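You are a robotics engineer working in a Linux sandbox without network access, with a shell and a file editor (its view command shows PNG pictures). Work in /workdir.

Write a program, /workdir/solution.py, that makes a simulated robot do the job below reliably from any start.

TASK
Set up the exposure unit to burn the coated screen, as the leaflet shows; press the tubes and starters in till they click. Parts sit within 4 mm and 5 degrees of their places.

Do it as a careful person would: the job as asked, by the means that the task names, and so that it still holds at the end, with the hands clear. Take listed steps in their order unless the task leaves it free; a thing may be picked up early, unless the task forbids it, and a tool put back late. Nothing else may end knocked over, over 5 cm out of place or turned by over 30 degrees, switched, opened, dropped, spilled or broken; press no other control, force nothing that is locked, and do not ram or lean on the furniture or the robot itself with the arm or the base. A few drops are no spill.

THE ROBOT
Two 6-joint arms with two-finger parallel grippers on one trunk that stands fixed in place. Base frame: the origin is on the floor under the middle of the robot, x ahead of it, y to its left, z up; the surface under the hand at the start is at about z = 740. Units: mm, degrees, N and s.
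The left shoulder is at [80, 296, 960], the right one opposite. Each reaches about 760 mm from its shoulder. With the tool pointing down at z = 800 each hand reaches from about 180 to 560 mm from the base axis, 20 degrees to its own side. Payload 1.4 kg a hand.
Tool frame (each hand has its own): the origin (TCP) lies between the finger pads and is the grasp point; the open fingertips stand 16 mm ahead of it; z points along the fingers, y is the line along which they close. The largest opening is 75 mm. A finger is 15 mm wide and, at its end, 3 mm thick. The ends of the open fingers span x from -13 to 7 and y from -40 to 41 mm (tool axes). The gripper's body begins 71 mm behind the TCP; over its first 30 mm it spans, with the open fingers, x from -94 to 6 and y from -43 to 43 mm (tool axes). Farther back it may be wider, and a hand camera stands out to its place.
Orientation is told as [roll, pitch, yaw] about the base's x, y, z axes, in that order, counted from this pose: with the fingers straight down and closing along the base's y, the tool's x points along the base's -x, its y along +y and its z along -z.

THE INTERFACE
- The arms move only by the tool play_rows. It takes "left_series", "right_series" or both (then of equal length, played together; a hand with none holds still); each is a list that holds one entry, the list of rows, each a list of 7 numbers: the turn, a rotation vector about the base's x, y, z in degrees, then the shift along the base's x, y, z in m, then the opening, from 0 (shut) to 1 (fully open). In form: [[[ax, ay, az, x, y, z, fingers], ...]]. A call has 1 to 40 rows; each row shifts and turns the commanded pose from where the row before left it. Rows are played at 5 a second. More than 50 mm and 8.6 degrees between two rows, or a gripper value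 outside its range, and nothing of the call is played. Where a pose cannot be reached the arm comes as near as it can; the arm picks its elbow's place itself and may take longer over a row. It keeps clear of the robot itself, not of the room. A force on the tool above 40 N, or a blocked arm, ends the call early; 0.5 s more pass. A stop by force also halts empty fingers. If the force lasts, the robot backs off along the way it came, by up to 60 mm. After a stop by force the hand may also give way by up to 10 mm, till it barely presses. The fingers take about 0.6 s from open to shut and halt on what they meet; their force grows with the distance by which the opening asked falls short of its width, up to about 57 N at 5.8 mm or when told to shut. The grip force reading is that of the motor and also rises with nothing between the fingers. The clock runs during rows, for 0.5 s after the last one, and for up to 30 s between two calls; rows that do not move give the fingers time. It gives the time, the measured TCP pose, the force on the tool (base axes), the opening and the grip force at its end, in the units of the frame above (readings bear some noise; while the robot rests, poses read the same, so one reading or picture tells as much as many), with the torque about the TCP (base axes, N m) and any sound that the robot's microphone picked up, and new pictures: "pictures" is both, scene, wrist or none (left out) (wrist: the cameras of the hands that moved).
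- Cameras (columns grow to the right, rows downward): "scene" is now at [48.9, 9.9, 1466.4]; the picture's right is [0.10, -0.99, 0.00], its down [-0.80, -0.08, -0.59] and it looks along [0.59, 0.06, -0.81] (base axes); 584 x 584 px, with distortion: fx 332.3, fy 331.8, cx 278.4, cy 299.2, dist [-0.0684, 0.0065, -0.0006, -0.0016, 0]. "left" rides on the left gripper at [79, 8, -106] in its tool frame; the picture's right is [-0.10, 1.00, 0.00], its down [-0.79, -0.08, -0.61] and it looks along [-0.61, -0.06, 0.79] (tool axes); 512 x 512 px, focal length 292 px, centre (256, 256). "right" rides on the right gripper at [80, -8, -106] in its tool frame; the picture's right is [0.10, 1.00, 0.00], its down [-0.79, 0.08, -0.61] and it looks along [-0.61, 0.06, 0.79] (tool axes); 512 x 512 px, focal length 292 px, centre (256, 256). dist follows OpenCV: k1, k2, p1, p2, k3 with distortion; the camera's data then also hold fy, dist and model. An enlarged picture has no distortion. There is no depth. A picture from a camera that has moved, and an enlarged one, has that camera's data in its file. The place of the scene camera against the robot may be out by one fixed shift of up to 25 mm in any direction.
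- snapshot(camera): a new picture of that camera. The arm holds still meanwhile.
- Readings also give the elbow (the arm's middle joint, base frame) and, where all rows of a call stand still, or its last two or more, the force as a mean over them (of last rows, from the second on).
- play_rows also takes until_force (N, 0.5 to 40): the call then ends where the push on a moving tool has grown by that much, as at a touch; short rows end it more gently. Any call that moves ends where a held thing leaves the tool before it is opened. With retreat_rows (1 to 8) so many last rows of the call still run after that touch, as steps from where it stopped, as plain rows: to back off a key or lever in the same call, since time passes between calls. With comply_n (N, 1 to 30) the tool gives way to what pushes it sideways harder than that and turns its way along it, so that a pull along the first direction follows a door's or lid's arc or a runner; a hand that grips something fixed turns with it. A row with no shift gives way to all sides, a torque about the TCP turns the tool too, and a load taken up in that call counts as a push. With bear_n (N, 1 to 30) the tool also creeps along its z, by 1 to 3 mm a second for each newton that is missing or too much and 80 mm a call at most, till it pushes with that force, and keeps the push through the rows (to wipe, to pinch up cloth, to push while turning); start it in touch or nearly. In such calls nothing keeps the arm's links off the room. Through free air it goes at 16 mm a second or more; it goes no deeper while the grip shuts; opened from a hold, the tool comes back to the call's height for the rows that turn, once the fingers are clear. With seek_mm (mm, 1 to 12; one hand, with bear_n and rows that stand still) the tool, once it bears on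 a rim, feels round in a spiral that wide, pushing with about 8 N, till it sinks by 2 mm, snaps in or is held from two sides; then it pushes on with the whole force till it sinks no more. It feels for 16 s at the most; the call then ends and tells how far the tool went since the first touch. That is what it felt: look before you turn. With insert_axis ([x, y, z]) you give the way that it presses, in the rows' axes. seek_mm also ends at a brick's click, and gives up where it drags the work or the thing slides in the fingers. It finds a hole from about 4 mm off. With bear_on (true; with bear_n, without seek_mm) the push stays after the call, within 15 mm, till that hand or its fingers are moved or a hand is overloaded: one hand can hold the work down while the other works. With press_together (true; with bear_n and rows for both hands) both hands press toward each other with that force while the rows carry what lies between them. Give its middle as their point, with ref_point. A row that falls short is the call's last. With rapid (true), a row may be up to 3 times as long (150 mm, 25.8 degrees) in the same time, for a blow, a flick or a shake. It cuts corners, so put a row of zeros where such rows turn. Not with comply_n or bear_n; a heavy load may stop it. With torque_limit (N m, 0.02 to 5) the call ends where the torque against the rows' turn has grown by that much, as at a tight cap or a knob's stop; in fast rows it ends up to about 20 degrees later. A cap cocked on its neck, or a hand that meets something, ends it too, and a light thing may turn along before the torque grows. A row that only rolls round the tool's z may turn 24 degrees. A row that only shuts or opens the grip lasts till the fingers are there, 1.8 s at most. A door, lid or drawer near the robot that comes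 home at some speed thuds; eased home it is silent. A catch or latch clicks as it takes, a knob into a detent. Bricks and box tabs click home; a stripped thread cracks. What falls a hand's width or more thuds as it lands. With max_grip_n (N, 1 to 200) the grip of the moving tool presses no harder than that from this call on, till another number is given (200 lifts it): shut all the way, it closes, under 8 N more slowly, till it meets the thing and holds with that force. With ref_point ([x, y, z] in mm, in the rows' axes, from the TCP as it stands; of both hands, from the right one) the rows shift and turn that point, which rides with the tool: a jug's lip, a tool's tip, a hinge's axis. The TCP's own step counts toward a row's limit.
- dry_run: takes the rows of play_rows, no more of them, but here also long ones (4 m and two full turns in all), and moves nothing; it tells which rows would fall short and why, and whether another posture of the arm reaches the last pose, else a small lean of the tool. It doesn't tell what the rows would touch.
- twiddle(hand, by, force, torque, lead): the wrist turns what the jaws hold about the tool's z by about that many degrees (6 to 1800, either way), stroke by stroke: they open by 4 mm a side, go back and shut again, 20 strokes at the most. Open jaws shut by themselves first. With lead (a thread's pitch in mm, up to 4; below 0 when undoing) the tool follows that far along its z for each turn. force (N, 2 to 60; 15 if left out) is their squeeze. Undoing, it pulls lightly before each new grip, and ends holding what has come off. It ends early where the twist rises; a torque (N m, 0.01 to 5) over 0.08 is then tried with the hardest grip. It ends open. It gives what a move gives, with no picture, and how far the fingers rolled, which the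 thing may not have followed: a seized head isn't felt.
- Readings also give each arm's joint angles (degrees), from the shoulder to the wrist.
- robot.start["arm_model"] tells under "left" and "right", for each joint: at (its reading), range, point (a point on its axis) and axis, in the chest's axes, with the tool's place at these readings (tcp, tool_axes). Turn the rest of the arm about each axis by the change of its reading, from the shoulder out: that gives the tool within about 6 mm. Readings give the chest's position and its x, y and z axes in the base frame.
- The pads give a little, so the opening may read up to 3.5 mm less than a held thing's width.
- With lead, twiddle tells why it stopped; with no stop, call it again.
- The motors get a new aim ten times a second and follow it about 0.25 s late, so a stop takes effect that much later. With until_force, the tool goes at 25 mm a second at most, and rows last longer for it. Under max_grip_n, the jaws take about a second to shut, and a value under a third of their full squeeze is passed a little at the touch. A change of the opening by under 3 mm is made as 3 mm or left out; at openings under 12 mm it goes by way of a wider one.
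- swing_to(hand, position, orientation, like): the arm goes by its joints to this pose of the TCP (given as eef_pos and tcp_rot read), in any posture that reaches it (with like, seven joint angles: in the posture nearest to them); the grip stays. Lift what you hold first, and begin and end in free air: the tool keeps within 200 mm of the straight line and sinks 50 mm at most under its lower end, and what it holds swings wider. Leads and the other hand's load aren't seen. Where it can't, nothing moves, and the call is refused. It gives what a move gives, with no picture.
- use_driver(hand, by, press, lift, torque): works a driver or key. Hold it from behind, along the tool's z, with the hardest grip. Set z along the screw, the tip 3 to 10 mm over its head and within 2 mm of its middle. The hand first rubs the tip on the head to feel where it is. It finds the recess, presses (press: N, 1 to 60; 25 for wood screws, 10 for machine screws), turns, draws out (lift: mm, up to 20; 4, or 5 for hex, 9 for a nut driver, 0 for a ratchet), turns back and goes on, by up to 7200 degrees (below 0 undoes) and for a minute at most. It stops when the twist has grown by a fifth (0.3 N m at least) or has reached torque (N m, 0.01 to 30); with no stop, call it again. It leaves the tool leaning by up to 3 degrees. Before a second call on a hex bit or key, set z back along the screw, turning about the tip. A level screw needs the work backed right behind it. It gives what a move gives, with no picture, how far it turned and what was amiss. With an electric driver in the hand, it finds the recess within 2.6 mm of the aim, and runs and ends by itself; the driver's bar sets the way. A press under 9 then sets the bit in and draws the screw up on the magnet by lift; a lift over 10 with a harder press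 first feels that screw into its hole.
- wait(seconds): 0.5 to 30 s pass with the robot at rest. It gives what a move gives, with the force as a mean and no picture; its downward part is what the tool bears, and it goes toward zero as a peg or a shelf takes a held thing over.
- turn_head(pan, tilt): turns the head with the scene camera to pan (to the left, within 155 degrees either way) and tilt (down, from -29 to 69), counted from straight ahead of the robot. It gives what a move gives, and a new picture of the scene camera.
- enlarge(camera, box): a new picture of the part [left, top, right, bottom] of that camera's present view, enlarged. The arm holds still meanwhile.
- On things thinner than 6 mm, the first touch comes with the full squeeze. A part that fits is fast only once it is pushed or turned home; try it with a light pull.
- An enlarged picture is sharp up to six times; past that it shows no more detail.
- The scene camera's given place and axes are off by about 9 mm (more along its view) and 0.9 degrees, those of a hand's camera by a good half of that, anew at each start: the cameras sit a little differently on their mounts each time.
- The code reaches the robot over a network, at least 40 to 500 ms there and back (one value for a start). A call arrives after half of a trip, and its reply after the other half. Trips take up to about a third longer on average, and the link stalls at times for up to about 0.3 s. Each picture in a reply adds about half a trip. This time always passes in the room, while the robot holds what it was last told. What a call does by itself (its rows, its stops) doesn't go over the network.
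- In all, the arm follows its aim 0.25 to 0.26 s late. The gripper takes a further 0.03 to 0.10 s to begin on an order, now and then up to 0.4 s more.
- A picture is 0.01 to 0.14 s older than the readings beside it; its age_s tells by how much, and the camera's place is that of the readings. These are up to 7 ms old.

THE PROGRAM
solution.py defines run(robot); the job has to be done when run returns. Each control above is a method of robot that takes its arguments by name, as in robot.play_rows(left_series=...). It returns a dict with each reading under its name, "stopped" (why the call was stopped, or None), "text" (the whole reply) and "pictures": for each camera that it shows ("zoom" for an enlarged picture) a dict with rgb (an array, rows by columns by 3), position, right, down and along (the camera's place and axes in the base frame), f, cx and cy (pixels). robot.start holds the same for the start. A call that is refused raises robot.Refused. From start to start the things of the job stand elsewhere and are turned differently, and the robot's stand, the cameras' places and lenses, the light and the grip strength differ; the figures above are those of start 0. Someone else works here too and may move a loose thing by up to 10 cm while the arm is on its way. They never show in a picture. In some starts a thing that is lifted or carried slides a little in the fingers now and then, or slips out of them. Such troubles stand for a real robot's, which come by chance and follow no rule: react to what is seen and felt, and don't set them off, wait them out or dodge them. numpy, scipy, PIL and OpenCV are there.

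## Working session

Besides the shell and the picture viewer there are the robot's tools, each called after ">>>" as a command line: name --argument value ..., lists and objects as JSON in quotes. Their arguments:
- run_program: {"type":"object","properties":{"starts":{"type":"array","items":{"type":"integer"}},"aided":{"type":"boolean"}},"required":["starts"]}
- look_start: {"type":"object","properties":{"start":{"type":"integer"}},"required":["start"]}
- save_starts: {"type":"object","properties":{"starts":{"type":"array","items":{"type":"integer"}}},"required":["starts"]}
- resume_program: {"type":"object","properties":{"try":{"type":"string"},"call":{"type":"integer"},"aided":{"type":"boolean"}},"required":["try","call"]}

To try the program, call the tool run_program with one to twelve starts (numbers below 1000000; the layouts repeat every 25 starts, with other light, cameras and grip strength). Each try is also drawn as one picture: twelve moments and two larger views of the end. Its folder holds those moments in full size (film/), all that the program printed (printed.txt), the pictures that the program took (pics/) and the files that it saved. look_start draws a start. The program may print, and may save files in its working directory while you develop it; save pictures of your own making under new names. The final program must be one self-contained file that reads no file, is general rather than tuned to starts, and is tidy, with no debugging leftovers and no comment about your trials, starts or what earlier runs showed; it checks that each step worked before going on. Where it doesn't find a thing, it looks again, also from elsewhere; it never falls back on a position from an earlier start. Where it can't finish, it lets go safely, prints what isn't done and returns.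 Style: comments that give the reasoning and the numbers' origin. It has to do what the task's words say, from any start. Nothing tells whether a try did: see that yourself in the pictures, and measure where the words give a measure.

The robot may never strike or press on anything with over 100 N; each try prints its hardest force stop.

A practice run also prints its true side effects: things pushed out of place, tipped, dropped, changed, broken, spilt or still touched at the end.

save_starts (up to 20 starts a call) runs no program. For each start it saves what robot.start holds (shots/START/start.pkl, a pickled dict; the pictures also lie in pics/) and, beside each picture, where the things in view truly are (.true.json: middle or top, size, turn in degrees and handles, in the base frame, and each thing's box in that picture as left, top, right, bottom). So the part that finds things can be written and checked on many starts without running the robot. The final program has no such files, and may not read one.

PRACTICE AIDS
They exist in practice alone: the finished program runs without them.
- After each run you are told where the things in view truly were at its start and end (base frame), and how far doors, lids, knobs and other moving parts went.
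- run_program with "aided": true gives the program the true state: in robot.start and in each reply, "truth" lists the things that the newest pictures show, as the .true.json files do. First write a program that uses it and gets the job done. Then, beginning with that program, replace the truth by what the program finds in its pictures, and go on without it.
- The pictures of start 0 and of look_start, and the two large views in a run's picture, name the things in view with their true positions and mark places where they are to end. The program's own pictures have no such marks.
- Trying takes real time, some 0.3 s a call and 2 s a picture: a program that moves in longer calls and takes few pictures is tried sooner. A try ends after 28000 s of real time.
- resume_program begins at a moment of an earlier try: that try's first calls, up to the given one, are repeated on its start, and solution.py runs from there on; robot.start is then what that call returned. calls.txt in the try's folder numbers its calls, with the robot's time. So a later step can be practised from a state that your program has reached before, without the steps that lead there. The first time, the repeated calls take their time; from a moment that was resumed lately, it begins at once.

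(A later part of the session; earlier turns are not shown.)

```bash
cd /workdir && ls -la . src dev tools && wc -l src/*.py dev/*.py && cat tools/build.py
```

```text
.:
total 52
drwxr-xr-x 10 agent agent 4096 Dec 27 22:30 .
drwxr-xr-x 22 root  root  4096 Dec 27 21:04 ..
drwxr-xr-x  3 agent agent 4096 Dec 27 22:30 dev
drwxr-xr-x  2 agent agent 4096 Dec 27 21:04 pics
drwxr-xr-x 26 agent agent 4096 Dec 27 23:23 runs
drwxr-xr-x 17 agent agent 4096 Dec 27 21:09 shots
-rw-r--r--  1 agent agent 4102 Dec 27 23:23 solution.py
drwxr-xr-x  2 agent agent 4096 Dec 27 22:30 src
drwxr-xr-x  3 agent agent 4096 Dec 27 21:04 start0
drwxr-xr-x  2 agent agent 4096 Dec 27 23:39 tools
drwxr-xr-x  2 agent agent 4096 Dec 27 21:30 v

dev:
total 2360
drwxr-xr-x  3 agent agent   4096 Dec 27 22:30 .
drwxr-xr-x 10 agent agent   4096 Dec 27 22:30 ..
drwxr-xr-x  2 agent agent   4096 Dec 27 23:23 __pycache__
-rw-r--r--  1 agent agent 103669 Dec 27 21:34 armdata.pkl
-rw-r--r--  1 agent agent   4443 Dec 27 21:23 case_cal.pkl
-rw-r--r--  1 agent agent  81886 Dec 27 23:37 core.py
-rw-r--r--  1 agent agent   1343 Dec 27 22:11 dbg.py
-rw-r--r--  1 agent agent   1978 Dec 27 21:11 ex.py
-rw-r--r--  1 agent agent   4634 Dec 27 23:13 hooks.py
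-rw-r--r--  1 agent agent   2139 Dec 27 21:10 kin.py
-rw-r--r--  1 agent agent   4474 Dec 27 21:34 pm.py
-rw-r--r--  1 agent agent  13480 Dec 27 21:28 vis.py
-rw-r--r--  1 agent agent 179315 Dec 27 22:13 w0.pkl
-rw-r--r--  1 agent agent 179315 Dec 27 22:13 w1.pkl
-rw-r--r--  1 agent agent 179315 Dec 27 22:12 w11.pkl
-rw-r--r--  1 agent agent 179315 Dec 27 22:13 w12.pkl
-rw-r--r--  1 agent agent 179315 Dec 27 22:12 w13.pkl
-rw-r--r--  1 agent agent 179315 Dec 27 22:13 w14.pkl
-rw-r--r--  1 agent agent 179315 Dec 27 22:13 w2.pkl
-rw-r--r--  1 agent agent 179315 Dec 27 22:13 w3.pkl
-rw-r--r--  1 agent agent 179315 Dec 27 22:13 w4.pkl
-rw-r--r--  1 agent agent 179315 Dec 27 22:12 w5.pkl
-rw-r--r--  1 agent agent 179315 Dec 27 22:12 w7.pkl
-rw-r--r--  1 agent agent 179315 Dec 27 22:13 w8.pkl

src:
total 112
drwxr-xr-x  2 agent agent  4096 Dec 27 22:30 .
drwxr-xr-x 10 agent agent  4096 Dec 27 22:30 ..
-rw-r--r--  1 agent agent  4423 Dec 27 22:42 10_geometry.py
-rw-r--r--  1 agent agent  5152 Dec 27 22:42 20_model.py
-rw-r--r--  1 agent agent  6882 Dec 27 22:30 30_shapes.py
-rw-r--r--  1 agent agent  5546 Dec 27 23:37 35_kinds.py
-rw-r--r--  1 agent agent 13482 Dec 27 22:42 40_vision.py
-rw-r--r--  1 agent agent  5391 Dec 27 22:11 50_finding.py
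-rw-r--r--  1 agent agent 11231 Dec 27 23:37 60_robot.py
-rw-r--r--  1 agent agent 11175 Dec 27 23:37 70_world.py
-rw-r--r--  1 agent agent 12473 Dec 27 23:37 80_planning.py
-rw-r--r--  1 agent agent  6113 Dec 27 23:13 90_job.py

tools:
total 132
drwxr-xr-x  2 agent agent 4096 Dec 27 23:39 .
drwxr-xr-x 10 agent agent 4096 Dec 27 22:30 ..
-rw-r--r--  1 agent agent  792 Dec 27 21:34 arm1.py
-rw-r--r--  1 agent agent 2080 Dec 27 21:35 arm2.py
-rw-r--r--  1 agent agent 1451 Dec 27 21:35 arm3.py
-rw-r--r--  1 agent agent 1595 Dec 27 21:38 arm4.py
-rw-r--r--  1 agent agent  601 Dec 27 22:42 body.py
-rw-r--r--  1 agent agent  263 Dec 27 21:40 build.py
-rw-r--r--  1 agent agent 2788 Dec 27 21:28 cal.py
-rw-r--r--  1 agent agent  491 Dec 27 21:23 cal1.py
-rw-r--r--  1 agent agent 1965 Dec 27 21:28 cal2.py
-rw-r--r--  1 agent agent 1019 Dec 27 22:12 fake.py
-rw-r--r--  1 agent agent 1923 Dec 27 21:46 find1.py
-rw-r--r--  1 agent agent 1347 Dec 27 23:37 find2.py
-rw-r--r--  1 agent agent 3392 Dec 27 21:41 fing.py
-rw-r--r--  1 agent agent  579 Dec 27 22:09 g2.py
-rw-r--r--  1 agent agent  760 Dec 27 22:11 g3.py
-rw-r--r--  1 agent agent  688 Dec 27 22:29 g4.py
-rw-r--r--  1 agent agent 1296 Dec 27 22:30 g5.py
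-rw-r--r--  1 agent agent  601 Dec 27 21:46 grain.py
-rw-r--r--  1 agent agent  815 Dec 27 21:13 grid.py
-rw-r--r--  1 agent agent  539 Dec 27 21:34 lay.py
-rw-r--r--  1 agent agent  476 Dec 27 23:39 map.py
-rw-r--r--  1 agent agent  525 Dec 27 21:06 mont.py
-rw-r--r--  1 agent agent 2431 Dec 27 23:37 plan1.py
-rw-r--r--  1 agent agent  565 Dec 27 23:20 reach.py
-rw-r--r--  1 agent agent  985 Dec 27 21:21 rect.py
-rw-r--r--  1 agent agent  486 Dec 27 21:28 rect2.py
-rw-r--r--  1 agent agent  568 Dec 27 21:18 showlog.py
-rw-r--r--  1 agent agent  762 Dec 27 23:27 stiff.py
-rw-r--r--  1 agent agent  528 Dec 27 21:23 top.py
-rw-r--r--  1 agent agent  241 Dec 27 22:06 w1.py
-rw-r--r--  1 agent agent  859 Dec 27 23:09 why.py
   116 src/10_geometry.py
    90 src/20_model.py
   133 src/30_shapes.py
    80 src/35_kinds.py
   220 src/40_vision.py
    87 src/50_finding.py
   226 src/60_robot.py
   186 src/70_world.py
   221 src/80_planning.py
   136 src/90_job.py
  1513 dev/core.py
    22 dev/dbg.py
    39 dev/ex.py
    78 dev/hooks.py
    41 dev/kin.py
    64 dev/pm.py
   234 dev/vis.py
  3486 total
import glob,sys
src='\n\n'.join(open(f).read().rstrip('\n')+'\n' for f in sorted(glob.glob('/workdir/src/*.py')))
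open('/workdir/dev/core.py','w').write(src)
if 'final' in sys.argv: open('/workdir/solution.py','w').write(src)
print(len(src.splitlines()),'lines')
```

```bash
cd /workdir && for f in src/0*.py src/1*.py src/2*.py; do echo "#### $f"; cat $f; done
```

```text
#### src/0*.py
#### src/10_geometry.py
import functools
import itertools

import cv2
import numpy as np
from numpy.lib.stride_tricks import sliding_window_view
from scipy.linalg import block_diag
from scipy.spatial import ConvexHull
from scipy.spatial.transform import Rotation

# ------------------------------------------------------------------------------------------------
# Geometry. Poses are 4 x 4 matrices (or stacks of them); units are mm and degrees.
# ------------------------------------------------------------------------------------------------

X, Y, Z = np.eye(3)
inv = np.linalg.inv
norm = np.linalg.norm


def unit(v):
    return v / norm(v, axis=-1, keepdims=True)


def rot(vector):
    """The rotation matrix of a rotation vector."""
    flat = Rotation.from_rotvec(np.radians(vector).reshape(-1, 3))
    return flat.as_matrix().reshape(np.shape(vector)[:-1] + (3, 3))


def pose(R=np.eye(3), p=(0, 0, 0)):
    T = np.zeros(np.broadcast_shapes(np.shape(R)[:-2], np.shape(p)[:-1]) + (4, 4))
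    T[..., :3, :3], T[..., :3, 3], T[..., 3, 3] = R, p, 1
    return T


def shift(x=0, y=0, z=0):
    return pose(p=(x, y, z))


def turn(axis, degrees):
    return pose(rot(np.multiply.outer(degrees, axis)))


def apply(T, points):
    return np.asarray(points, float) @ T[..., :3, :3].swapaxes(-1, -2) + T[..., None, :3, 3]


def nudge(T, step):
    """T shifted by step[:3] and turned about its own origin by step[3:], both in the outer axes."""
    return pose(rot(step[..., 3:]) @ T[..., :3, :3], T[..., :3, 3] + step[..., :3])


def gap(A, B):
    """The step that nudges B into A."""
    R = A[..., :3, :3] @ B[..., :3, :3].swapaxes(-1, -2)
    angle = Rotation.from_matrix(R.reshape(-1, 3, 3)).as_rotvec(degrees=True).reshape(R.shape[:-1])
    return np.concatenate([A[..., :3, 3] - B[..., :3, 3], angle], -1)


def heading(v):
    return np.degrees(np.arctan2(v[..., 1], v[..., 0]))


def angle_between(a, b):
    return np.degrees(np.arccos(np.clip((unit(a) * unit(b)).sum(-1), -1, 1)))


def spread(*sigma):
    """A covariance matrix from standard deviations."""
    return np.diag(np.square(np.hstack(sigma), dtype=float))


def turned(cov, R):
    """The covariance of a step, told in other axes."""
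    both = np.kron(np.eye(2), R)
    return both @ cov @ both.T


# ------------------------------------------------------------------------------------------------
# The arms' kinematics, with the lengths and ranges of the robot's arm model. The six angles are
# the turn of the shoulder, the pitch of upper arm, forearm and wrist, the hand's sideways lean
# and its roll; side is 1 for the left arm and -1 for the right.
# ------------------------------------------------------------------------------------------------

DOWN = turn(Y, 180)  # the tool at roll, pitch and yaw 0
UPPER_ARM, FOREARM, WRIST, HAND = 264., np.array([245., 0, 60]), 74., np.array([-44., 0, -166.3])
LOWEST, HIGHEST = np.array([[-148, -88, -88, -178, -88, -118], [148, 118, 75, -2, 88, 118]])


def shoulder(side):
    return np.array([60., 300 * side, 960])


def forward(side, angles):
    """The pose of the TCP."""
    a = np.moveaxis(np.asarray(angles, float), -1, 0)
    return (shift(*shoulder(side)) @ turn(Z, a[0]) @ shift(x=20) @ turn(Y, a[1]) @ shift(z=UPPER_ARM)
            @ turn(Y, a[2]) @ shift(*FOREARM) @ turn(Y, a[3]) @ shift(z=-WRIST) @ turn(X, a[4])
            @ turn(Z, a[5]) @ shift(*HAND) @ DOWN)


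def inverse(side, T):
    """The angles for a pose of the TCP, elbow up, and how many mm of reach are left to spare."""
    R = T[..., :3, :3] @ DOWN[:3, :3]
    w = T[..., :3, 3] - R @ HAND - shoulder(side)
    yaw = np.arctan2(w[..., 1], w[..., 0])
    c, s = np.cos(yaw)[..., None], np.sin(yaw)[..., None]
    out, across = c * R[..., 0, :] + s * R[..., 1, :], c * R[..., 1, :] - s * R[..., 0, :]
    pitch = np.arctan2(out[..., 2], R[..., 2, 2])
    lean, roll = -np.arcsin(np.clip(across[..., 2], -1, 1)), np.arctan2(across[..., 0], across[..., 1])
    x = np.hypot(w[..., 0], w[..., 1]) - 20 + WRIST * np.sin(pitch)
    z = w[..., 2] + WRIST * np.cos(pitch)
    a, b, d = UPPER_ARM, norm(FOREARM), np.hypot(x, z)
    upper = np.arctan2(x, z) - np.arccos(np.clip((a * a + d * d - b * b) / (2 * a * d), -1, 1))
    elbow = np.arccos(np.clip((d * d - a * a - b * b) / (2 * a * b), -1, 1)) - np.arctan2(FOREARM[0], FOREARM[2])
    return np.degrees(np.stack([yaw, upper, elbow, pitch - upper - elbow, lean, roll], -1)), a + b - d
#### src/20_model.py
# ------------------------------------------------------------------------------------------------
# Models: things are built of convex solids, each of one material.
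# ------------------------------------------------------------------------------------------------

# A material's usual colour in the pictures, the spread of its log brightness and how widely its hue
# varies (1 for paint, more for metal that mirrors what is around it). Only the differences across
# an edge are ever used, so the light and a camera's colour cast drop out. What lies behind a model
# is taken for the first one, the wood of the table. Anything may lie behind a finger, so it is
# given that same colour, which expects no particular step.
MATERIALS = {
    'wood': ((150, 122, 78), .35, 1), 'blue': ((62, 95, 122), .4, 1), 'black': ((42, 42, 42), .35, 1),
    'hole': ((20, 18, 16), .3, 1), 'white': ((185, 182, 170), .3, 1), 'floor': ((135, 132, 128), .45, 1),
    'yellow': ((205, 165, 35), .3, 1), 'purple': ((78, 55, 125), .35, 1), 'orange': ((190, 95, 38), .3, 1),
    'green': ((45, 115, 62), .3, 1), 'lamp': ((185, 178, 195), .3, 1), 'film': ((175, 175, 178), .3, 1),
    'beech': ((160, 125, 75), .35, 1), 'steel': ((85, 85, 85), .6, 1), 'mirror': ((82, 72, 55), .5, 3),
    'cap': ((130, 118, 95), .6, 4), 'chrome': ((130, 135, 125), .7, 1),
    'cradle': ((105, 75, 45), .35, 1), 'finger': ((150, 122, 78), .4, 1),
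    'hand': ((48, 47, 46), .4, 1), 'clear': ((0, 0, 0), 1, 1)}
MATERIAL = {name: i for i, name in enumerate(MATERIALS)}


def block(x0, x1, y0, y1, z0, z1):
    return np.array([(x, y, z) for x in (x0, x1) for y in (y0, y1) for z in (z0, z1)], float)


def prism(axis, start, end, section):
    """A section of (across, z) points, drawn out along 'x' or 'y'."""
    return np.array([(a, u, z) if axis == 'x' else (u, a, z) for a in (start, end) for u, z in section], float)


def lathe(profile, x=0, y=0, sides=24):
    """A profile of (radius, z) points, spun about an upright axis through x, y."""
    a = np.arange(sides) * 2 * np.pi / sides
    return np.vstack([np.c_[x + r * np.cos(a), y + r * np.sin(a), np.full(sides, z)] for r, z in profile])


def mirrored(solids, *axes):
    """The solids together with their mirror images along the given axes."""
    for axis in axes:
        solids = solids + [(points * (1 - 2 * axis), *rest) for points, *rest in solids]
    return solids


class Model:
    """Solids are (corner points, material) or (corner points, material, radius of the edges).

    'clear' solids are in the way but not seen; 'hand' solids hide things but are not looked for.
    """

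    def __init__(self, solids):
        self.solids, edges, normals, rounding = [], [], [], []
        for points, material, *radius in solids:
            hull = ConvexHull(points)
            planes = hull.equations
            same = np.abs(planes[:, None] - planes[None]).max(2) < 1e-4
            self.solids.append((planes[np.unique(same.argmax(1))], MATERIAL[material], points))
            for i, (face, neighbours) in enumerate(zip(hull.simplices, hull.neighbors)):
                for k, j in enumerate(neighbours):
                    if i < j and not same[i, j] and material not in ('clear', 'hand'):
                        edges.append(points[np.delete(face, k)])
                        normals.append(planes[[i, j], :3])
                        rounding.append(sum(radius))
        self.edges, self.normals, self.rounding = np.array(edges), np.array(normals), np.array(rounding)
        self.boxes = np.array([(points.min(0), points.max(0)) for *_, points in self.solids])
        self.centres, self.radii = self.boxes.mean(1), norm(self.boxes[:, 1] - self.boxes[:, 0], axis=1) / 2
        self.opaque = np.array([material != MATERIAL['clear'] for _, material, _ in self.solids])
        points = np.vstack([points for *_, points in self.solids])
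        self.corners = points[ConvexHull(points).vertices]
        self.radius = norm(np.ptp(points, axis=0)) / 2


def cast(bodies, rays):
    """Depth, material and normal where unit rays from the origin first meet the (model, pose) bodies."""
    depth, material, normal = np.full(len(rays), np.inf), np.zeros(len(rays), int), np.zeros((len(rays), 3))
    for model, T in bodies:
        R = T[:3, :3]
        origin, directions = -R.T @ T[:3, 3], rays @ R
        centres = model.centres - origin
        near = (centres ** 2).sum(1)[:, None] - (centres @ directions.T) ** 2 < model.radii[:, None] ** 2
        for k in np.flatnonzero(near.any(1) & model.opaque):
            planes, stuff, _ = model.solids[k]
            i = np.flatnonzero(near[k])
            slope = directions[i] @ planes[:, :3].T
            t = -(planes[:, :3] @ origin + planes[:, 3]) / np.where(np.abs(slope) < 1e-9, 1e-9, slope)
            entries = np.where(slope <= -1e-9, t, -np.inf)
            entry = entries.max(1)
            hit = (entry < np.where(slope > -1e-9, t, np.inf).min(1)) & (entry > 0) & (entry < depth[i])
            i = i[hit]
            depth[i], material[i], normal[i] = entry[hit], stuff, planes[entries.argmax(1)[hit], :3] @ R.T
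    return depth, material, normalcat: 'src/0*.py': No such file or directory
```

```bash
cd /workdir && for f in src/3*.py src/4*.py; do echo "#### $f"; cat $f; done
```

```text
#### src/30_shapes.py
# ------------------------------------------------------------------------------------------------
# The things of the job, with sizes measured in close pictures. Flat things have their origin in
# the middle of the underside and their back toward +y; round ones have it in their centre and
# their axis along z.
# ------------------------------------------------------------------------------------------------

TABLE = 740.
ROWS = (-45, 0, 45)  # y of the lamps in the case
TUBE_X, SOCKET_X = -24, 78


def corner_guides(x, y, length, thickness, bottom, top):
    """Four black angles around a rectangle of half sizes x and y, with a lead-in of 2 mm."""
    def section(inner):
        outer = inner + thickness
        return [(outer, bottom), (inner, bottom), (inner, top - 2), (inner + 2, top), (outer, top)]
    return mirrored([(prism('x', x + thickness - length, x + thickness, section(y)), 'black'),
                     (prism('y', y + thickness - length, y + thickness, section(x)), 'black')], X, Y)


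def shifted(solids, x=0, y=0):
    return [(points + (x, y, 0), *rest) for points, *rest in solids]


def case_solids():
    solids = [(block(-102, 102, -78, 78, 0, 8), 'floor'), (block(-30, 30, -88, -80, 56, 56.2), 'yellow')]
    solids += mirrored([(block(-114, 114, 78, 90, 0, 56), 'blue', 1.2)], Y)
    solids += mirrored([(block(102, 114, -78, 78, 0, 56), 'blue', 1.2)], X)
    solids += corner_guides(109, 85, 30, 5, 56, 65)
    clip = mirrored([(prism('x', 54, 62, [(11.2, 8), (8.2, 8), (8.2, 28.1), (10.7, 30), (11.2, 30)]), 'white')], Y)
    clip += [(block(54, 62, -8.2, 8.2, 8, 20), 'white'),
             (prism('y', -11, 11, [(69.5, 8), (75.5, 8), (75.5, 37.3), (71.5, 37.3), (69.5, 35.3)]), 'white')]
    socket = [(lathe([(15, 8), (15, 21)]), 'black'), (lathe([(11, 21), (11, 21.05)]), 'hole')]
    for y in ROWS:
        solids += shifted(mirrored(clip, X), TUBE_X, y) + shifted(socket, SOCKET_X, y)
    return solids


def glass_solids():
    tab_and_pin = [(block(83, 104.5, -4.8, 4.8, 4, 30), 'black', 1.5),
                   (lathe([(2.9, 4), (2.9, 23.3), (1.7, 24.5)], 35, 68, 16), 'mirror')]
    return ([(block(-103, 103, -79, 79, 0, 4), 'clear')] + mirrored([(block(-108, 108, 79, 84, 0, 4), 'black')], Y)
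            + mirrored([(block(103, 108, -79, 79, 0, 4), 'black')] + tab_and_pin, X)
            + shifted(corner_guides(75.9, 55.9, 16, 4, 4, 14), y=-2))


def film_solids():
    return ([(block(-60, 60, -63, 49, 0, .6), 'film'), (block(-55, 55, 49, 63, 0, 12.1), 'orange'),
             (lathe([(11.25, .6), (11.25, .65)], 0, 2), 'black')]
            + mirrored([(lathe([(3.7, 12.1), (3.7, 12.15)], 35, 56, 16), 'hole')], X))


def screen_solids():
    return ([(block(-59, 59, -39, 39, 0, 1.6), 'purple')] + mirrored([(block(-75, 75, 39, 55, 0, 20), 'beech', 1)], Y)
            + mirrored([(block(59, 75, -39, 39, 0, 20), 'beech', 1)], X))


def pad_solids():
    peg = [(lathe([(3.8, 23.7), (3.8, 38.8), (2.6, 40)], 37, 0, 16), 'mirror')]
    return [(block(-57.5, 57.5, -37.5, 37.5, 0, 19.4), 'black'), (block(-57.5, 57.5, -37.5, 37.5, 19.4, 23.7), 'beech', 1),
            (block(-6, 6, -25, 25, 23.7, 47), 'beech', 1.5)] + mirrored(peg, X)


def weight_solids():
    bore = [(lathe([(4.7, 18), (4.7, 18.06)], sides=16), 'hole')]
    return [(lathe([(18, -18), (18, 18)], sides=32), 'mirror')] + mirrored(bore, Z)


def starter_solids():
    return [(lathe([(8.8, -18), (10.5, -16.6), (10.5, 6)]), 'white'), (lathe([(10.5, 6), (10.5, 12)]), 'green'),
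            (lathe([(10.5, 12), (10.5, 17.3), (9.1, 18)]), 'white')]


def tube_solids():
    return [(lathe([(7.72, -59.3), (7.72, 59.3)]), 'lamp')] + mirrored([(lathe([(7.9, 59.3), (7.9, 68)]), 'cap')], Z)


def board_solids():
    return [(block(-150, 150, -170, 170, 0, 9), 'clear')]


def lamp_board_solids():
    cradle = [(block(-4, 4, -12, 12, 9, 13), 'cradle')] + mirrored([(block(-4, 4, 9, 12, 13, 21), 'cradle')], Y)
    return board_solids() + [solid for x in (-115, -11) for y in (-142, -94, -46) for solid in shifted(cradle, x, y)]


def leaflet_solids():
    """The foot of the leaflet, which leans back, and the room that it takes up with its stand."""
    return [(prism('x', -215, 215, [(0, 0), (3, 0), (23, 100), (20, 100)]), 'white'),
            (prism('x', -215, 215, [(20, 100), (23, 100), (63, 300), (60, 300)]), 'hand'),
            (block(-220, 220, -5, 150, 0, 300), 'clear')]


# A finger as (z, x of its slanting back edge, thickness) in the tool's frame; its straight edge is at x = 6.5.
FINGER = np.array([(16, -7, 2.7), (8, -14, 4.3), (-2, -23, 5.9), (-14, -38, 8.7), (-28, -58, 14.8),
                   (-42, -78, 23), (-55, -97, 31), (-71, -97, 31)])
TIP = FINGER[0, 0]


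@functools.cache
def fingertips(width):
    """The outline of the fingers' last 44 mm as their own camera sees it."""
    rings = [[(6.5, width / 2, z), (6.5, width / 2 + thickness, z), (-7.1 - .84 * (TIP - z), width / 2 + thickness, z),
              (-7.1 - .84 * (TIP - z), width / 2 + .038 * (TIP - z), z)] for z, _, thickness in FINGER[:5]]
    model = Model(mirrored([(np.array(a + b), 'finger') for a, b in zip(rings, rings[1:])], Y))
    z, y = model.edges[..., 2], model.edges[:, :1, 1]
    joint = (z[:, 0] == z[:, 1]) & (z[:, 0] < TIP)
    inner_crease = (model.normals[..., 0] > .9).any(1) & (model.normals[..., 1] * np.sign(y) < -.9).any(1)
    keep = ~joint & ~inner_crease & (model.normals.prod(1).sum(1) < .9)
    model.edges, model.normals, model.rounding = model.edges[keep], model.normals[keep], model.rounding[keep]
    return model


@functools.cache
def hand_model(width):
    """The gripper, a little oversize, as something that hides other things."""
    rings = [block(back - 1, 7, width / 2 - .3, width / 2 + thickness + .7, z + .7, z) for z, back, thickness in FINGER]
    fingers = [(np.vstack(rings[a:b + 1]), 'hand') for a, b in ((0, 2), (2, 3), (3, 4), (4, 7))]
    return Model(mirrored(fingers, Y) + [(block(-96, 12, -48, 48, -170, -66), 'hand')])


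@functools.cache
def hand_points(width):
    """Points that stand for the gripper, its camera and the wrist, and the room that each needs."""
    points = []
    for z in (16, 12, 8, 3, -2, -8, -14, -21, -28, -42, -55):
        back, thickness = (np.interp(-z, -FINGER[:, 0], FINGER[:, k]) for k in (1, 2))
        points += [(x, side * (width / 2 + y), z) for x in np.linspace(6.5, back, min(7, int(3 - back / 7)))
                   for y in (0, thickness) for side in (1, -1)]
    points += [(x, y, z) for x in (6, -44, -94) for y in (-43, -15, 15, 43) for z in (-71, -101)]
    points += [(x, y, z) for x, z in ((89, -98), (69, -114), (105, -119), (40, -110)) for y in (-21, 0, 21)]
    room = .02 * norm(np.array(points) - (0, 0, TIP), axis=1)  # the hand may lean a degree more than is known
    return np.array(points + [(-44, 0, -120), (-44, 0, -166)], float), np.r_[room, 36, 45]
#### src/35_kinds.py
# ------------------------------------------------------------------------------------------------
# Kinds of things: how each may lie, which turns leave it as it was, and how it can be gripped.
# ------------------------------------------------------------------------------------------------

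def grips(points, up, closing, width, depths, leans=range(-70, 71, 10), cost=0.):
    """Grips as (pose of the tool on the thing, width, cost).

    The fingers close along `closing`, either way round, and may lean about that line, for there
    their pads stay flat on the thing. The tips pass a point by one of the depths; the first point
    and the first depth are the best.
    """
    found = []
    for (i, point), (j, depth), lean, y in itertools.product(enumerate(points), enumerate(depths), leans,
                                                             (closing, -closing)):
        z = rot(y * lean) @ -up
        found.append((pose(np.c_[np.cross(y, z), y, z], point + z * (depth - TIP)), width, cost + .5 * (i > 0) + .5 * j))
    return found


class Kind:
    """rests are (pose on level ground at the origin, the range of yaws that look different)."""

    def __init__(self, name, solids, rests, alike=(np.eye(4),), ways=(), entry=0., squeeze=57, clicks=False):
        self.name, self.model, self.rests, self.alike = name, Model(solids), rests, np.array(alike)
        self.entry = entry  # how far above its seat it first meets what guides it in
        self.squeeze, self.clicks, self.round = squeeze, clicks, len(alike) > 2
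        self.grips, self.widths, self.costs = (np.array([way[k] for way in ways]) for k in range(3))
        low, high = self.model.corners.min(0), self.model.corners.max(0)
        axes = [np.linspace(a, b, int((b - a) / 22) + 2) for a, b in zip(low, high)]
        self.filling = np.stack(np.meshgrid(*axes), -1).reshape(-1, 3)  # points all through its box


def yawed(rests, step, leans=(0,)):
    """The rests, leaning by these angles and turned in steps of about so many degrees."""
    return np.concatenate([turn(Z, np.linspace(0, span, int(np.ceil(span / step)) or 1, endpoint=False))
                           @ turn(Y, lean) @ rest for rest, span in rests for lean in leans])


LEVEL, LYING, FLIPPED = np.eye(4), turn(Y, 90), turn(Y, 180)
HALF_TURN, SPINS = turn(Z, [0, 180]), turn(Z, np.arange(0, 360, 15))
AROUND = range(-130, 131, 5)  # leans from the axis of a round thing, from over its top to beyond its side

CASE = Kind('case', case_solids(), [(LEVEL, 360)],
            ways=[way for wall, across in ((108, X), (-108, X), (84, Y), (-84, Y))
                  for way in grips([wall * across + 46 * Z], Z, across, 12, (10,))])
DECK = Model([(block(-200, 170, -470, 470, 600, 900), 'clear')]  # the robot's own stand, with the room that it keeps
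             + mirrored([(lathe([(80, 900), (80, 1100)], 60, 300), 'clear')], Y))
LEAFLET = Kind('leaflet', leaflet_solids(), [(turn(Z, -120), 60)])  # it faces the robot
BOARD, LAMP_BOARD = Kind('board', board_solids(), []), Kind('lamp board', lamp_board_solids(), [])
TUBE = Kind('tube', tube_solids(), [(shift(z=8) @ LYING, 180)], np.r_[SPINS, SPINS @ FLIPPED],
            grips([(0, 0, 0), (0, 0, -25), (0, 0, 25)], X, Y, 16, (5.5, 3.5))[::2], entry=17.3, squeeze=30, clicks=True)
STARTER = Kind('starter', starter_solids(), [(shift(z=18), 0), (shift(z=10.5) @ LYING, 360), (shift(z=18) @ FLIPPED, 0)],
               SPINS, grips([(0, 0, 8), (0, 0, 2)], Z, Y, 21, (8, 5), AROUND)[::2], entry=9, squeeze=40, clicks=True)
GLASS = Kind('glass', glass_solids(), [(LEVEL, 360)], entry=9,
             ways=[way for x in (-93.7, 93.7) for way in grips([(x, 0, 19)], Z, X, 21.5, (12, 9))
                   + grips([(x, 0, 19)], Z, Y, 9.6, (12, 9), cost=1)])
FILM = Kind('film', film_solids(), [(LEVEL, 360)], entry=20.5, squeeze=25,
            ways=grips([(x, 56, 7) for x in (0, -20, 20, -40, 40)], Z, Y, 14, (4, 2)))
SCREEN = Kind('screen', screen_solids(), [(LEVEL, 180)], HALF_TURN, entry=10,
              ways=grips([(0, 47, 12), (-20, 47, 12), (20, 47, 12)], Z, Y, 16, (7, 4))
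              + grips([(67, 0, 12), (67, -18, 12), (67, 18, 12)], Z, X, 16, (7, 4), cost=.5))
PAD = Kind('pad', pad_solids(), [(LEVEL, 180)], HALF_TURN, entry=18.4,
           ways=grips([(0, 0, 37)], Z, X, 12, (9, 6)) + grips([(0, 0, 37)], Z, Y, 50, (9, 6), cost=.5)
           + [way for closing in rot(np.outer(range(0, 180, 30), Z)) @ X
              for way in grips([(37, 0, 34)], Z, closing, 7.6, (6,), cost=4)])
WEIGHT = Kind('weight', weight_solids(), [(shift(z=18), 0), (shift(z=18) @ LYING, 180)], np.r_[SPINS, SPINS @ FLIPPED],
              grips([(0, 0, 3)], Z, Y, 36, (13, 9), range(-90, 91, 5))[::2], entry=16.3)
PARTS = {GLASS: 1, FILM: 1, SCREEN: 1, PAD: 1, TUBE: 3, STARTER: 3, WEIGHT: 2}  # large ones first

# The leaflet's steps: what goes in, on what, and where on that.
STEPS = ([(TUBE, CASE, shift(TUBE_X, y, 28) @ LYING) for y in ROWS]
         + [(STARTER, CASE, shift(SOCKET_X, y, 30)) for y in ROWS]
         + [(GLASS, CASE, shift(z=56)), (FILM, GLASS, shift(0, 12, 4)), (SCREEN, GLASS, shift(0, -2, 4.6)),
            (PAD, SCREEN, shift(z=1.6))] + [(WEIGHT, PAD, shift(x, 0, 41.7)) for x in (-37, 37)])


def displacement(kind, A, B):
    """How far the corners of a thing at A are from where they would be at B, like turns aside."""
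    corners = kind.model.corners * (Z if kind.round else 1)  # of a round thing, only the axis
    return norm(apply(A @ kind.alike, corners) - apply(B, corners), axis=-1).max(1).min()
#### src/40_vision.py
# ------------------------------------------------------------------------------------------------
# Vision: a model's pose in a camera's frame is found by laying its edges on those of the picture.
# ------------------------------------------------------------------------------------------------

def tone(rgb):
    """Log brightness, log red over green and log green over blue; 12 levels calm the dark pixels."""
    return np.log(np.asarray(rgb, np.float32) + 12) @ np.float32([[1 / 3, 1, 0], [1 / 3, -1, 1], [1 / 3, 0, -1]])


# For each pair of materials: the step of tone that their edge should show, in units of its spread.
# Where that is under 1.3 the step may have either sign, and any change of brightness will do.
_TONES = tone([colour for colour, _, _ in MATERIALS.values()])
_VARIANCES = np.square([(brightness, .07 * hue, .1 * hue) for _, brightness, hue in MATERIALS.values()])
STEP_SPREAD = np.sqrt(_VARIANCES[:, None] + _VARIANCES[None])
STEP = (_TONES[:, None] - _TONES[None]) / STEP_SPREAD
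CONTRAST = norm(STEP, axis=2)
SIGNED = CONTRAST > 1.3
DIRECTIONS = 24  # into which edges are sorted for the coarse search


def sorted_direction(normals):
    return np.round(heading(normals) * DIRECTIONS / 360).astype(int) % DIRECTIONS


class View:
    """A picture without distortion. `given` is the camera's pose as the robot tells it."""

    def __init__(self, picture):
        self.rgb, self.f, self.size = picture['rgb'], picture['f'], np.array(picture['rgb'].shape[1::-1])
        self.centre = np.array([picture['cx'], picture['cy']]) - .5  # pixels' middles at whole numbers
        if 'dist' in picture:
            lens, ideal = (np.array([[self.f, 0, self.centre[0]], [0, fy, self.centre[1]], [0, 0, 1]])
                           for fy in (picture['fy'], self.f))
            self.rgb = cv2.undistort(self.rgb, lens, np.array(picture['dist'], float), None, ideal)
        self.smooth = cv2.GaussianBlur(self.rgb.astype(np.float32), (0, 0), .8)
        u, _, v = np.linalg.svd(np.c_[picture['right'], picture['down'], picture['along']])
        self.given = pose(u @ v, picture['position'])
        self.maps = {}

    def pixel(self, points):
        return self.centre + self.f * points[..., :2] / np.maximum(points[..., 2:], 1)

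    def ray(self, pixels):
        return unit(np.c_[(pixels - self.centre) / self.f, np.ones(len(pixels))])

    def linearise(self, M, points):
        """The pixels of a model's points at pose M, and how they move as M is nudged."""
        arms = points @ M[:3, :3].T
        seen = arms + M[:3, 3]
        moves = np.concatenate([np.broadcast_to(np.eye(3), (len(points), 3, 3)),
                                np.radians(1) * np.cross(np.eye(3), arms[:, None])], 1)
        slopes = (moves[..., :2] - moves[..., 2:] * (seen[:, :2] / seen[:, 2:])[:, None]) / seen[:, 2, None, None]
        return self.pixel(seen), self.f * slopes.transpose(0, 2, 1)

    def samples(self, model, M, others, spacing):
        """Points on the model's visible edges, some pixels apart, with what lies on either side."""
        eye = inv(M)[:3, 3]
        facing = np.einsum('ekj,ej->ek', model.normals, eye - model.edges[:, 0]) > 0
        crease = facing.all(1) & (model.normals.prod(1).sum(1) < .9)
        ends = apply(M, model.edges)
        edge = np.flatnonzero(((facing.sum(1) == 1) | crease) & (ends[..., 2].max(1) > 25))
        lengths = np.minimum(norm(np.diff(self.pixel(ends[edge]), axis=1)[:, 0], axis=1), 1500) / spacing
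        counts = np.diff(np.floor(np.r_[0, np.cumsum(lengths)] + .5)).astype(int)
        edge = np.repeat(edge, counts)
        part = (np.arange(len(edge)) - np.repeat(np.cumsum(counts) - counts, counts) + .5) / np.repeat(counts, counts)
        along = model.edges[edge, 1] - model.edges[edge, 0]
        points = model.edges[edge, 0] + along * part[:, None]
        seen = apply(M, points)
        pixels = self.pixel(seen)
        bodies = [(model, M), *others]
        keep = np.flatnonzero((seen[:, 2] > 25) & (pixels > 3).all(1) & (pixels < self.size - 4).all(1))
        keep = keep[cast(bodies, unit(seen[keep]))[0] > norm(seen[keep], axis=1) - .5]
        edge, along, points, pixels = edge[keep], along[keep], points[keep], pixels[keep]
        normals = unit(self.pixel(apply(M, points + .1 * unit(along))) - pixels + 1e-12)[:, ::-1] * (-1, 1)
        rays = self.ray(np.vstack([pixels + 1.5 * normals, pixels - 1.5 * normals]))
        _, stuff, faces = cast(bodies, rays)
        # Bare metal looks brown where it mirrors the table, and grey where it mirrors the room.
        rising = (rays - 2 * faces * (rays * faces).sum(1, keepdims=True)) @ self.given[2, :3] > -.1
        for brown, grey in (('mirror', 'steel'), ('cap', 'chrome')):
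            stuff[(stuff == MATERIAL[brown]) & rising] = MATERIAL[grey]
        stuff, faces = stuff.reshape(2, -1), faces.reshape(2, -1, 3)
        keep = (stuff[0] != stuff[1]) | (faces.prod(0).sum(1) < .9)
        # A rounded edge shows a little inside the sharp one, and as a crease it is blurred.
        both, radius = model.normals[edge].sum(1), model.rounding[edge]
        outward = unit(np.cross(along, eye - points))
        outward *= np.sign((outward * both).sum(1, keepdims=True))
        points = points + radius[:, None] * (np.where(crease[edge, None], unit(both), outward) - both)
        weights = np.clip(CONTRAST[stuff[0], stuff[1]] / 3, .2, 1) * np.where(crease[edge] & (radius > 0), .5, 1)
        # Long edges of one direction must not outvote the few that fix a tube's place along itself.
        direction = sorted_direction(normals) % (DIRECTIONS // 2)
        weights *= np.minimum(1, .2 * keep.sum() / np.bincount(direction, keep)[direction].clip(1))
        normals = normals * np.where(stuff[0] < stuff[1], -1, 1)[:, None]
        return points[keep], normals[keep], np.sort(stuff, 0)[::-1, keep], weights[keep]

    def peaks(self, pixels, normals, pairs, reach):
        """How well the picture's edges along each normal suit the pair of materials, and where they lie."""
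        steps = np.arange(-reach - 3, reach + 4)
        lines = pixels[:, None] + steps[:, None] * normals[:, None]
        sideways = normals[:, None, ::-1] * (1.5, -1.5)
        colours = sum(cv2.remap(self.smooth, np.float32(lines + k * sideways), None, cv2.INTER_LINEAR,
                                borderMode=cv2.BORDER_REPLICATE) for k in (-1, 0, 1)) / 3
        slopes = norm(colours[:, 2:] - colours[:, :-2], axis=2)
        before, slope, after = slopes[:, 1:-3], slopes[:, 2:-2], slopes[:, 3:-1]
        peak = (slope >= before) & (slope > after)
        places = steps[3:-3] + peak * .5 * (before - after) / np.minimum(before - 2 * slope + after, -1e-6)
        strength = np.tanh(slope / (colours[:, 3:-3].mean(2) + 25) / .16)  # a step of a sixth is a clear edge
        tones, pairs = tone(colours), tuple(pairs)
        step = (tones[:, 5:-1] - tones[:, 1:-5]) / STEP_SPREAD[pairs][:, None]
        alike = (step * STEP[pairs][:, None]).sum(2) / (norm(step, axis=2) * CONTRAST[pairs][:, None] + 1e-6)
        return peak * strength * np.where(SIGNED[pairs][:, None], np.clip((alike - .15) / .5, 0, 1), 1), places

    def response(self, scale, first, second, direction):
        """A shrunk map, 0 to 1, of the edges between two materials that run in one direction."""
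        key = scale, first, second, direction
        if scale not in self.maps:
            tones = tone(cv2.resize(self.smooth, None, fx=1 / scale, fy=1 / scale, interpolation=cv2.INTER_AREA))
            self.maps[scale] = [cv2.Sobel(tones, -1, dx, 1 - dx) / 4 for dx in (1, 0)]
        pair = first, second
        if key[:3] not in self.maps:
            # Full marks go to 0.4 of the expected step, or to a change of brightness by a quarter.
            gauge = STEP[pair] / STEP_SPREAD[pair] / CONTRAST[pair] ** 2 / .4 if SIGNED[pair] else X / .25
            self.maps[key[:3]] = [slope @ np.float32(gauge) for slope in self.maps[scale]]
        if key not in self.maps:
            dx, dy = self.maps[key[:3]]
            c, s = np.float32([f(direction * 2 * np.pi / DIRECTIONS) for f in (np.cos, np.sin)])
            across = dx * c + dy * s
            sharp = np.clip((across if SIGNED[pair] else np.abs(across)) - 1.2 * np.abs(dy * c - dx * s), 0, 1)
            self.maps[key] = .3 * sharp + .7 * cv2.blur(cv2.dilate(sharp, np.ones((3, 3), np.uint8)), (3, 3))
        return self.maps[key]


class Fit:
    """A pose M in the camera's frame; score is the share of the model's edges that the picture bears out.

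    info and pull are the normal equations of the picture alone, for a step from M.
    """

    def __init__(self, M, score=0., count=0, info=None, pull=None):
        self.M, self.score, self.count, self.info, self.pull = M, score, count, info, pull


def search(view, model, M, root, others, tries=120):
    """Likely poses around M, best first; root @ root.T is the covariance of M.

    Shapes of the outline are drawn at random, and each is slid over the picture as a whole.
    """
    points, normals, pairs, weights = view.samples(model, M, others, 6)
    if len(points) < 12:
        return
    few = np.linspace(0, len(points) - 1, min(len(points), 220)).astype(int)
    points, normals, pairs, weights = points[few], normals[few], pairs[:, few], np.float32(weights[few])
    slopes = view.linearise(M, points)[1] @ root
    slide = slopes.mean(0)
    cov = slide @ slide.T + np.eye(2) / 2
    gain = slide.T @ inv(cov)
    reshape = np.eye(6) - gain @ slide
    bend = np.sqrt((np.einsum('ni,nij->nj', normals, slopes @ reshape) ** 2).sum(1).mean())
    span = 2.7 * np.sqrt(cov.diagonal().max())
    scale = int(np.clip(np.ceil(max(span / 30, bend / 2.5)), 2, 6))
    r = int(min(span / scale + 1, 45))
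    keys, which = np.unique(np.c_[pairs.T, sorted_direction(normals)], axis=0, return_inverse=True)
    maps = np.stack([view.response(scale, *key) for key in keys])
    border, last = 2 * r + 1, np.array(maps.shape[:0:-1])
    padded = np.pad(maps, ((0, 0), (border, border), (border, border)), constant_values=.25)
    windows = sliding_window_view(padded, (border, border), axis=(1, 2))
    slides = np.stack(np.meshgrid(*[np.arange(-r, r + 1) * scale] * 2), -1)
    unlikely = np.einsum('abi,ij,abj->ab', slides, inv(cov), slides)
    random, found = np.random.default_rng(0), []
    tries = int(np.clip(tries * (bend / scale / 2) ** 2, 4, tries))
    for k in range(tries * 3 // 2):
        z = reshape @ random.normal(size=6)
        z = 1.2 * z * (k > 0) if k < tries else found[k % 3][1] + .4 * z  # the last third polish the best
        pixels = view.pixel(apply(nudge(M, root @ z), points))
        cells = np.clip(np.round((pixels + .5) / scale - .5).astype(int), -r - 1, last + r) + r + 1
        scores = np.tensordot(weights / weights.sum(), windows[which.ravel(), cells[:, 1], cells[:, 0]], 1)
        scores = scores - .006 * (unlikely + z @ z)
        best = np.unravel_index(scores.argmax(), scores.shape)
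        found.append((scores[best], z, gain @ slides[best], pixels + slides[best]))
        found.sort(key=lambda entry: -entry[0])
    given = []
    for _, z, extra, pixels in found:
        if all(np.abs(pixels - other).max() > 3 * scale for other in given):
            given.append(pixels)
            z = z + extra
            for _ in range(2):
                now, slopes = view.linearise(nudge(M, root @ z), points)
                A = (slopes @ root).reshape(-1, 6)
                z = z + np.linalg.solve(A.T @ A + np.eye(6) * len(points) * .05, A.T @ (pixels - now).ravel())
            yield nudge(M, root @ z), scale


def refine(view, model, M, expected, root, others, reaches, spacing=5):
    """Pull the model's edges onto the picture's, looking so many pixels to either side."""
    for reach in reaches:
        points, normals, pairs, weights = view.samples(model, M, others, spacing)
        if len(points) < 12:
            return Fit(M)
        start, rows = view.pixel(apply(M, points)), np.arange(len(points))
        strengths, places = view.peaks(start, normals, pairs, reach)
        for tolerance in np.geomspace(reach / 1.6, max(reach / 5, .7), 5):
            pixels, slopes = view.linearise(M, points)
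            slopes = np.einsum('ni,nij->nj', normals, slopes)
            misses = places - ((pixels - start) * normals).sum(1)[:, None]
            likely = strengths * np.exp(-.5 * (misses / tolerance) ** 2)
            best = likely.argmax(1)
            trusted = slopes * (likely[rows, best] * weights / (2 * tolerance) ** 2)[:, None]
            info = trusted.T @ slopes
            pull = trusted.T @ misses[rows, best] + info @ gap(M, expected)
            M = nudge(expected, root @ np.linalg.solve(root.T @ info @ root + np.eye(6), root.T @ pull))
    score = (strengths * np.exp(-.5 * (misses / 1.2) ** 2)).max(1) @ weights / weights.sum()
    return Fit(M, score, len(points), info, pull - info @ gap(M, expected))


def locate(view, model, expected, cov, others=(), starts=3):
    """The best fit of a model that is expected at a pose with that covariance."""
    root = np.linalg.cholesky(cov + 1e-6 * np.eye(6))
    fits = [refine(view, model, M, expected, root, others, (2 * scale + 1, 4), 7)
            for _, (M, scale) in zip(range(starts), search(view, model, expected, root, others))]
    best = max(fits, key=lambda fit: fit.score, default=Fit(expected))
    return refine(view, model, best.M, expected, root, others, (4, 3))
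```

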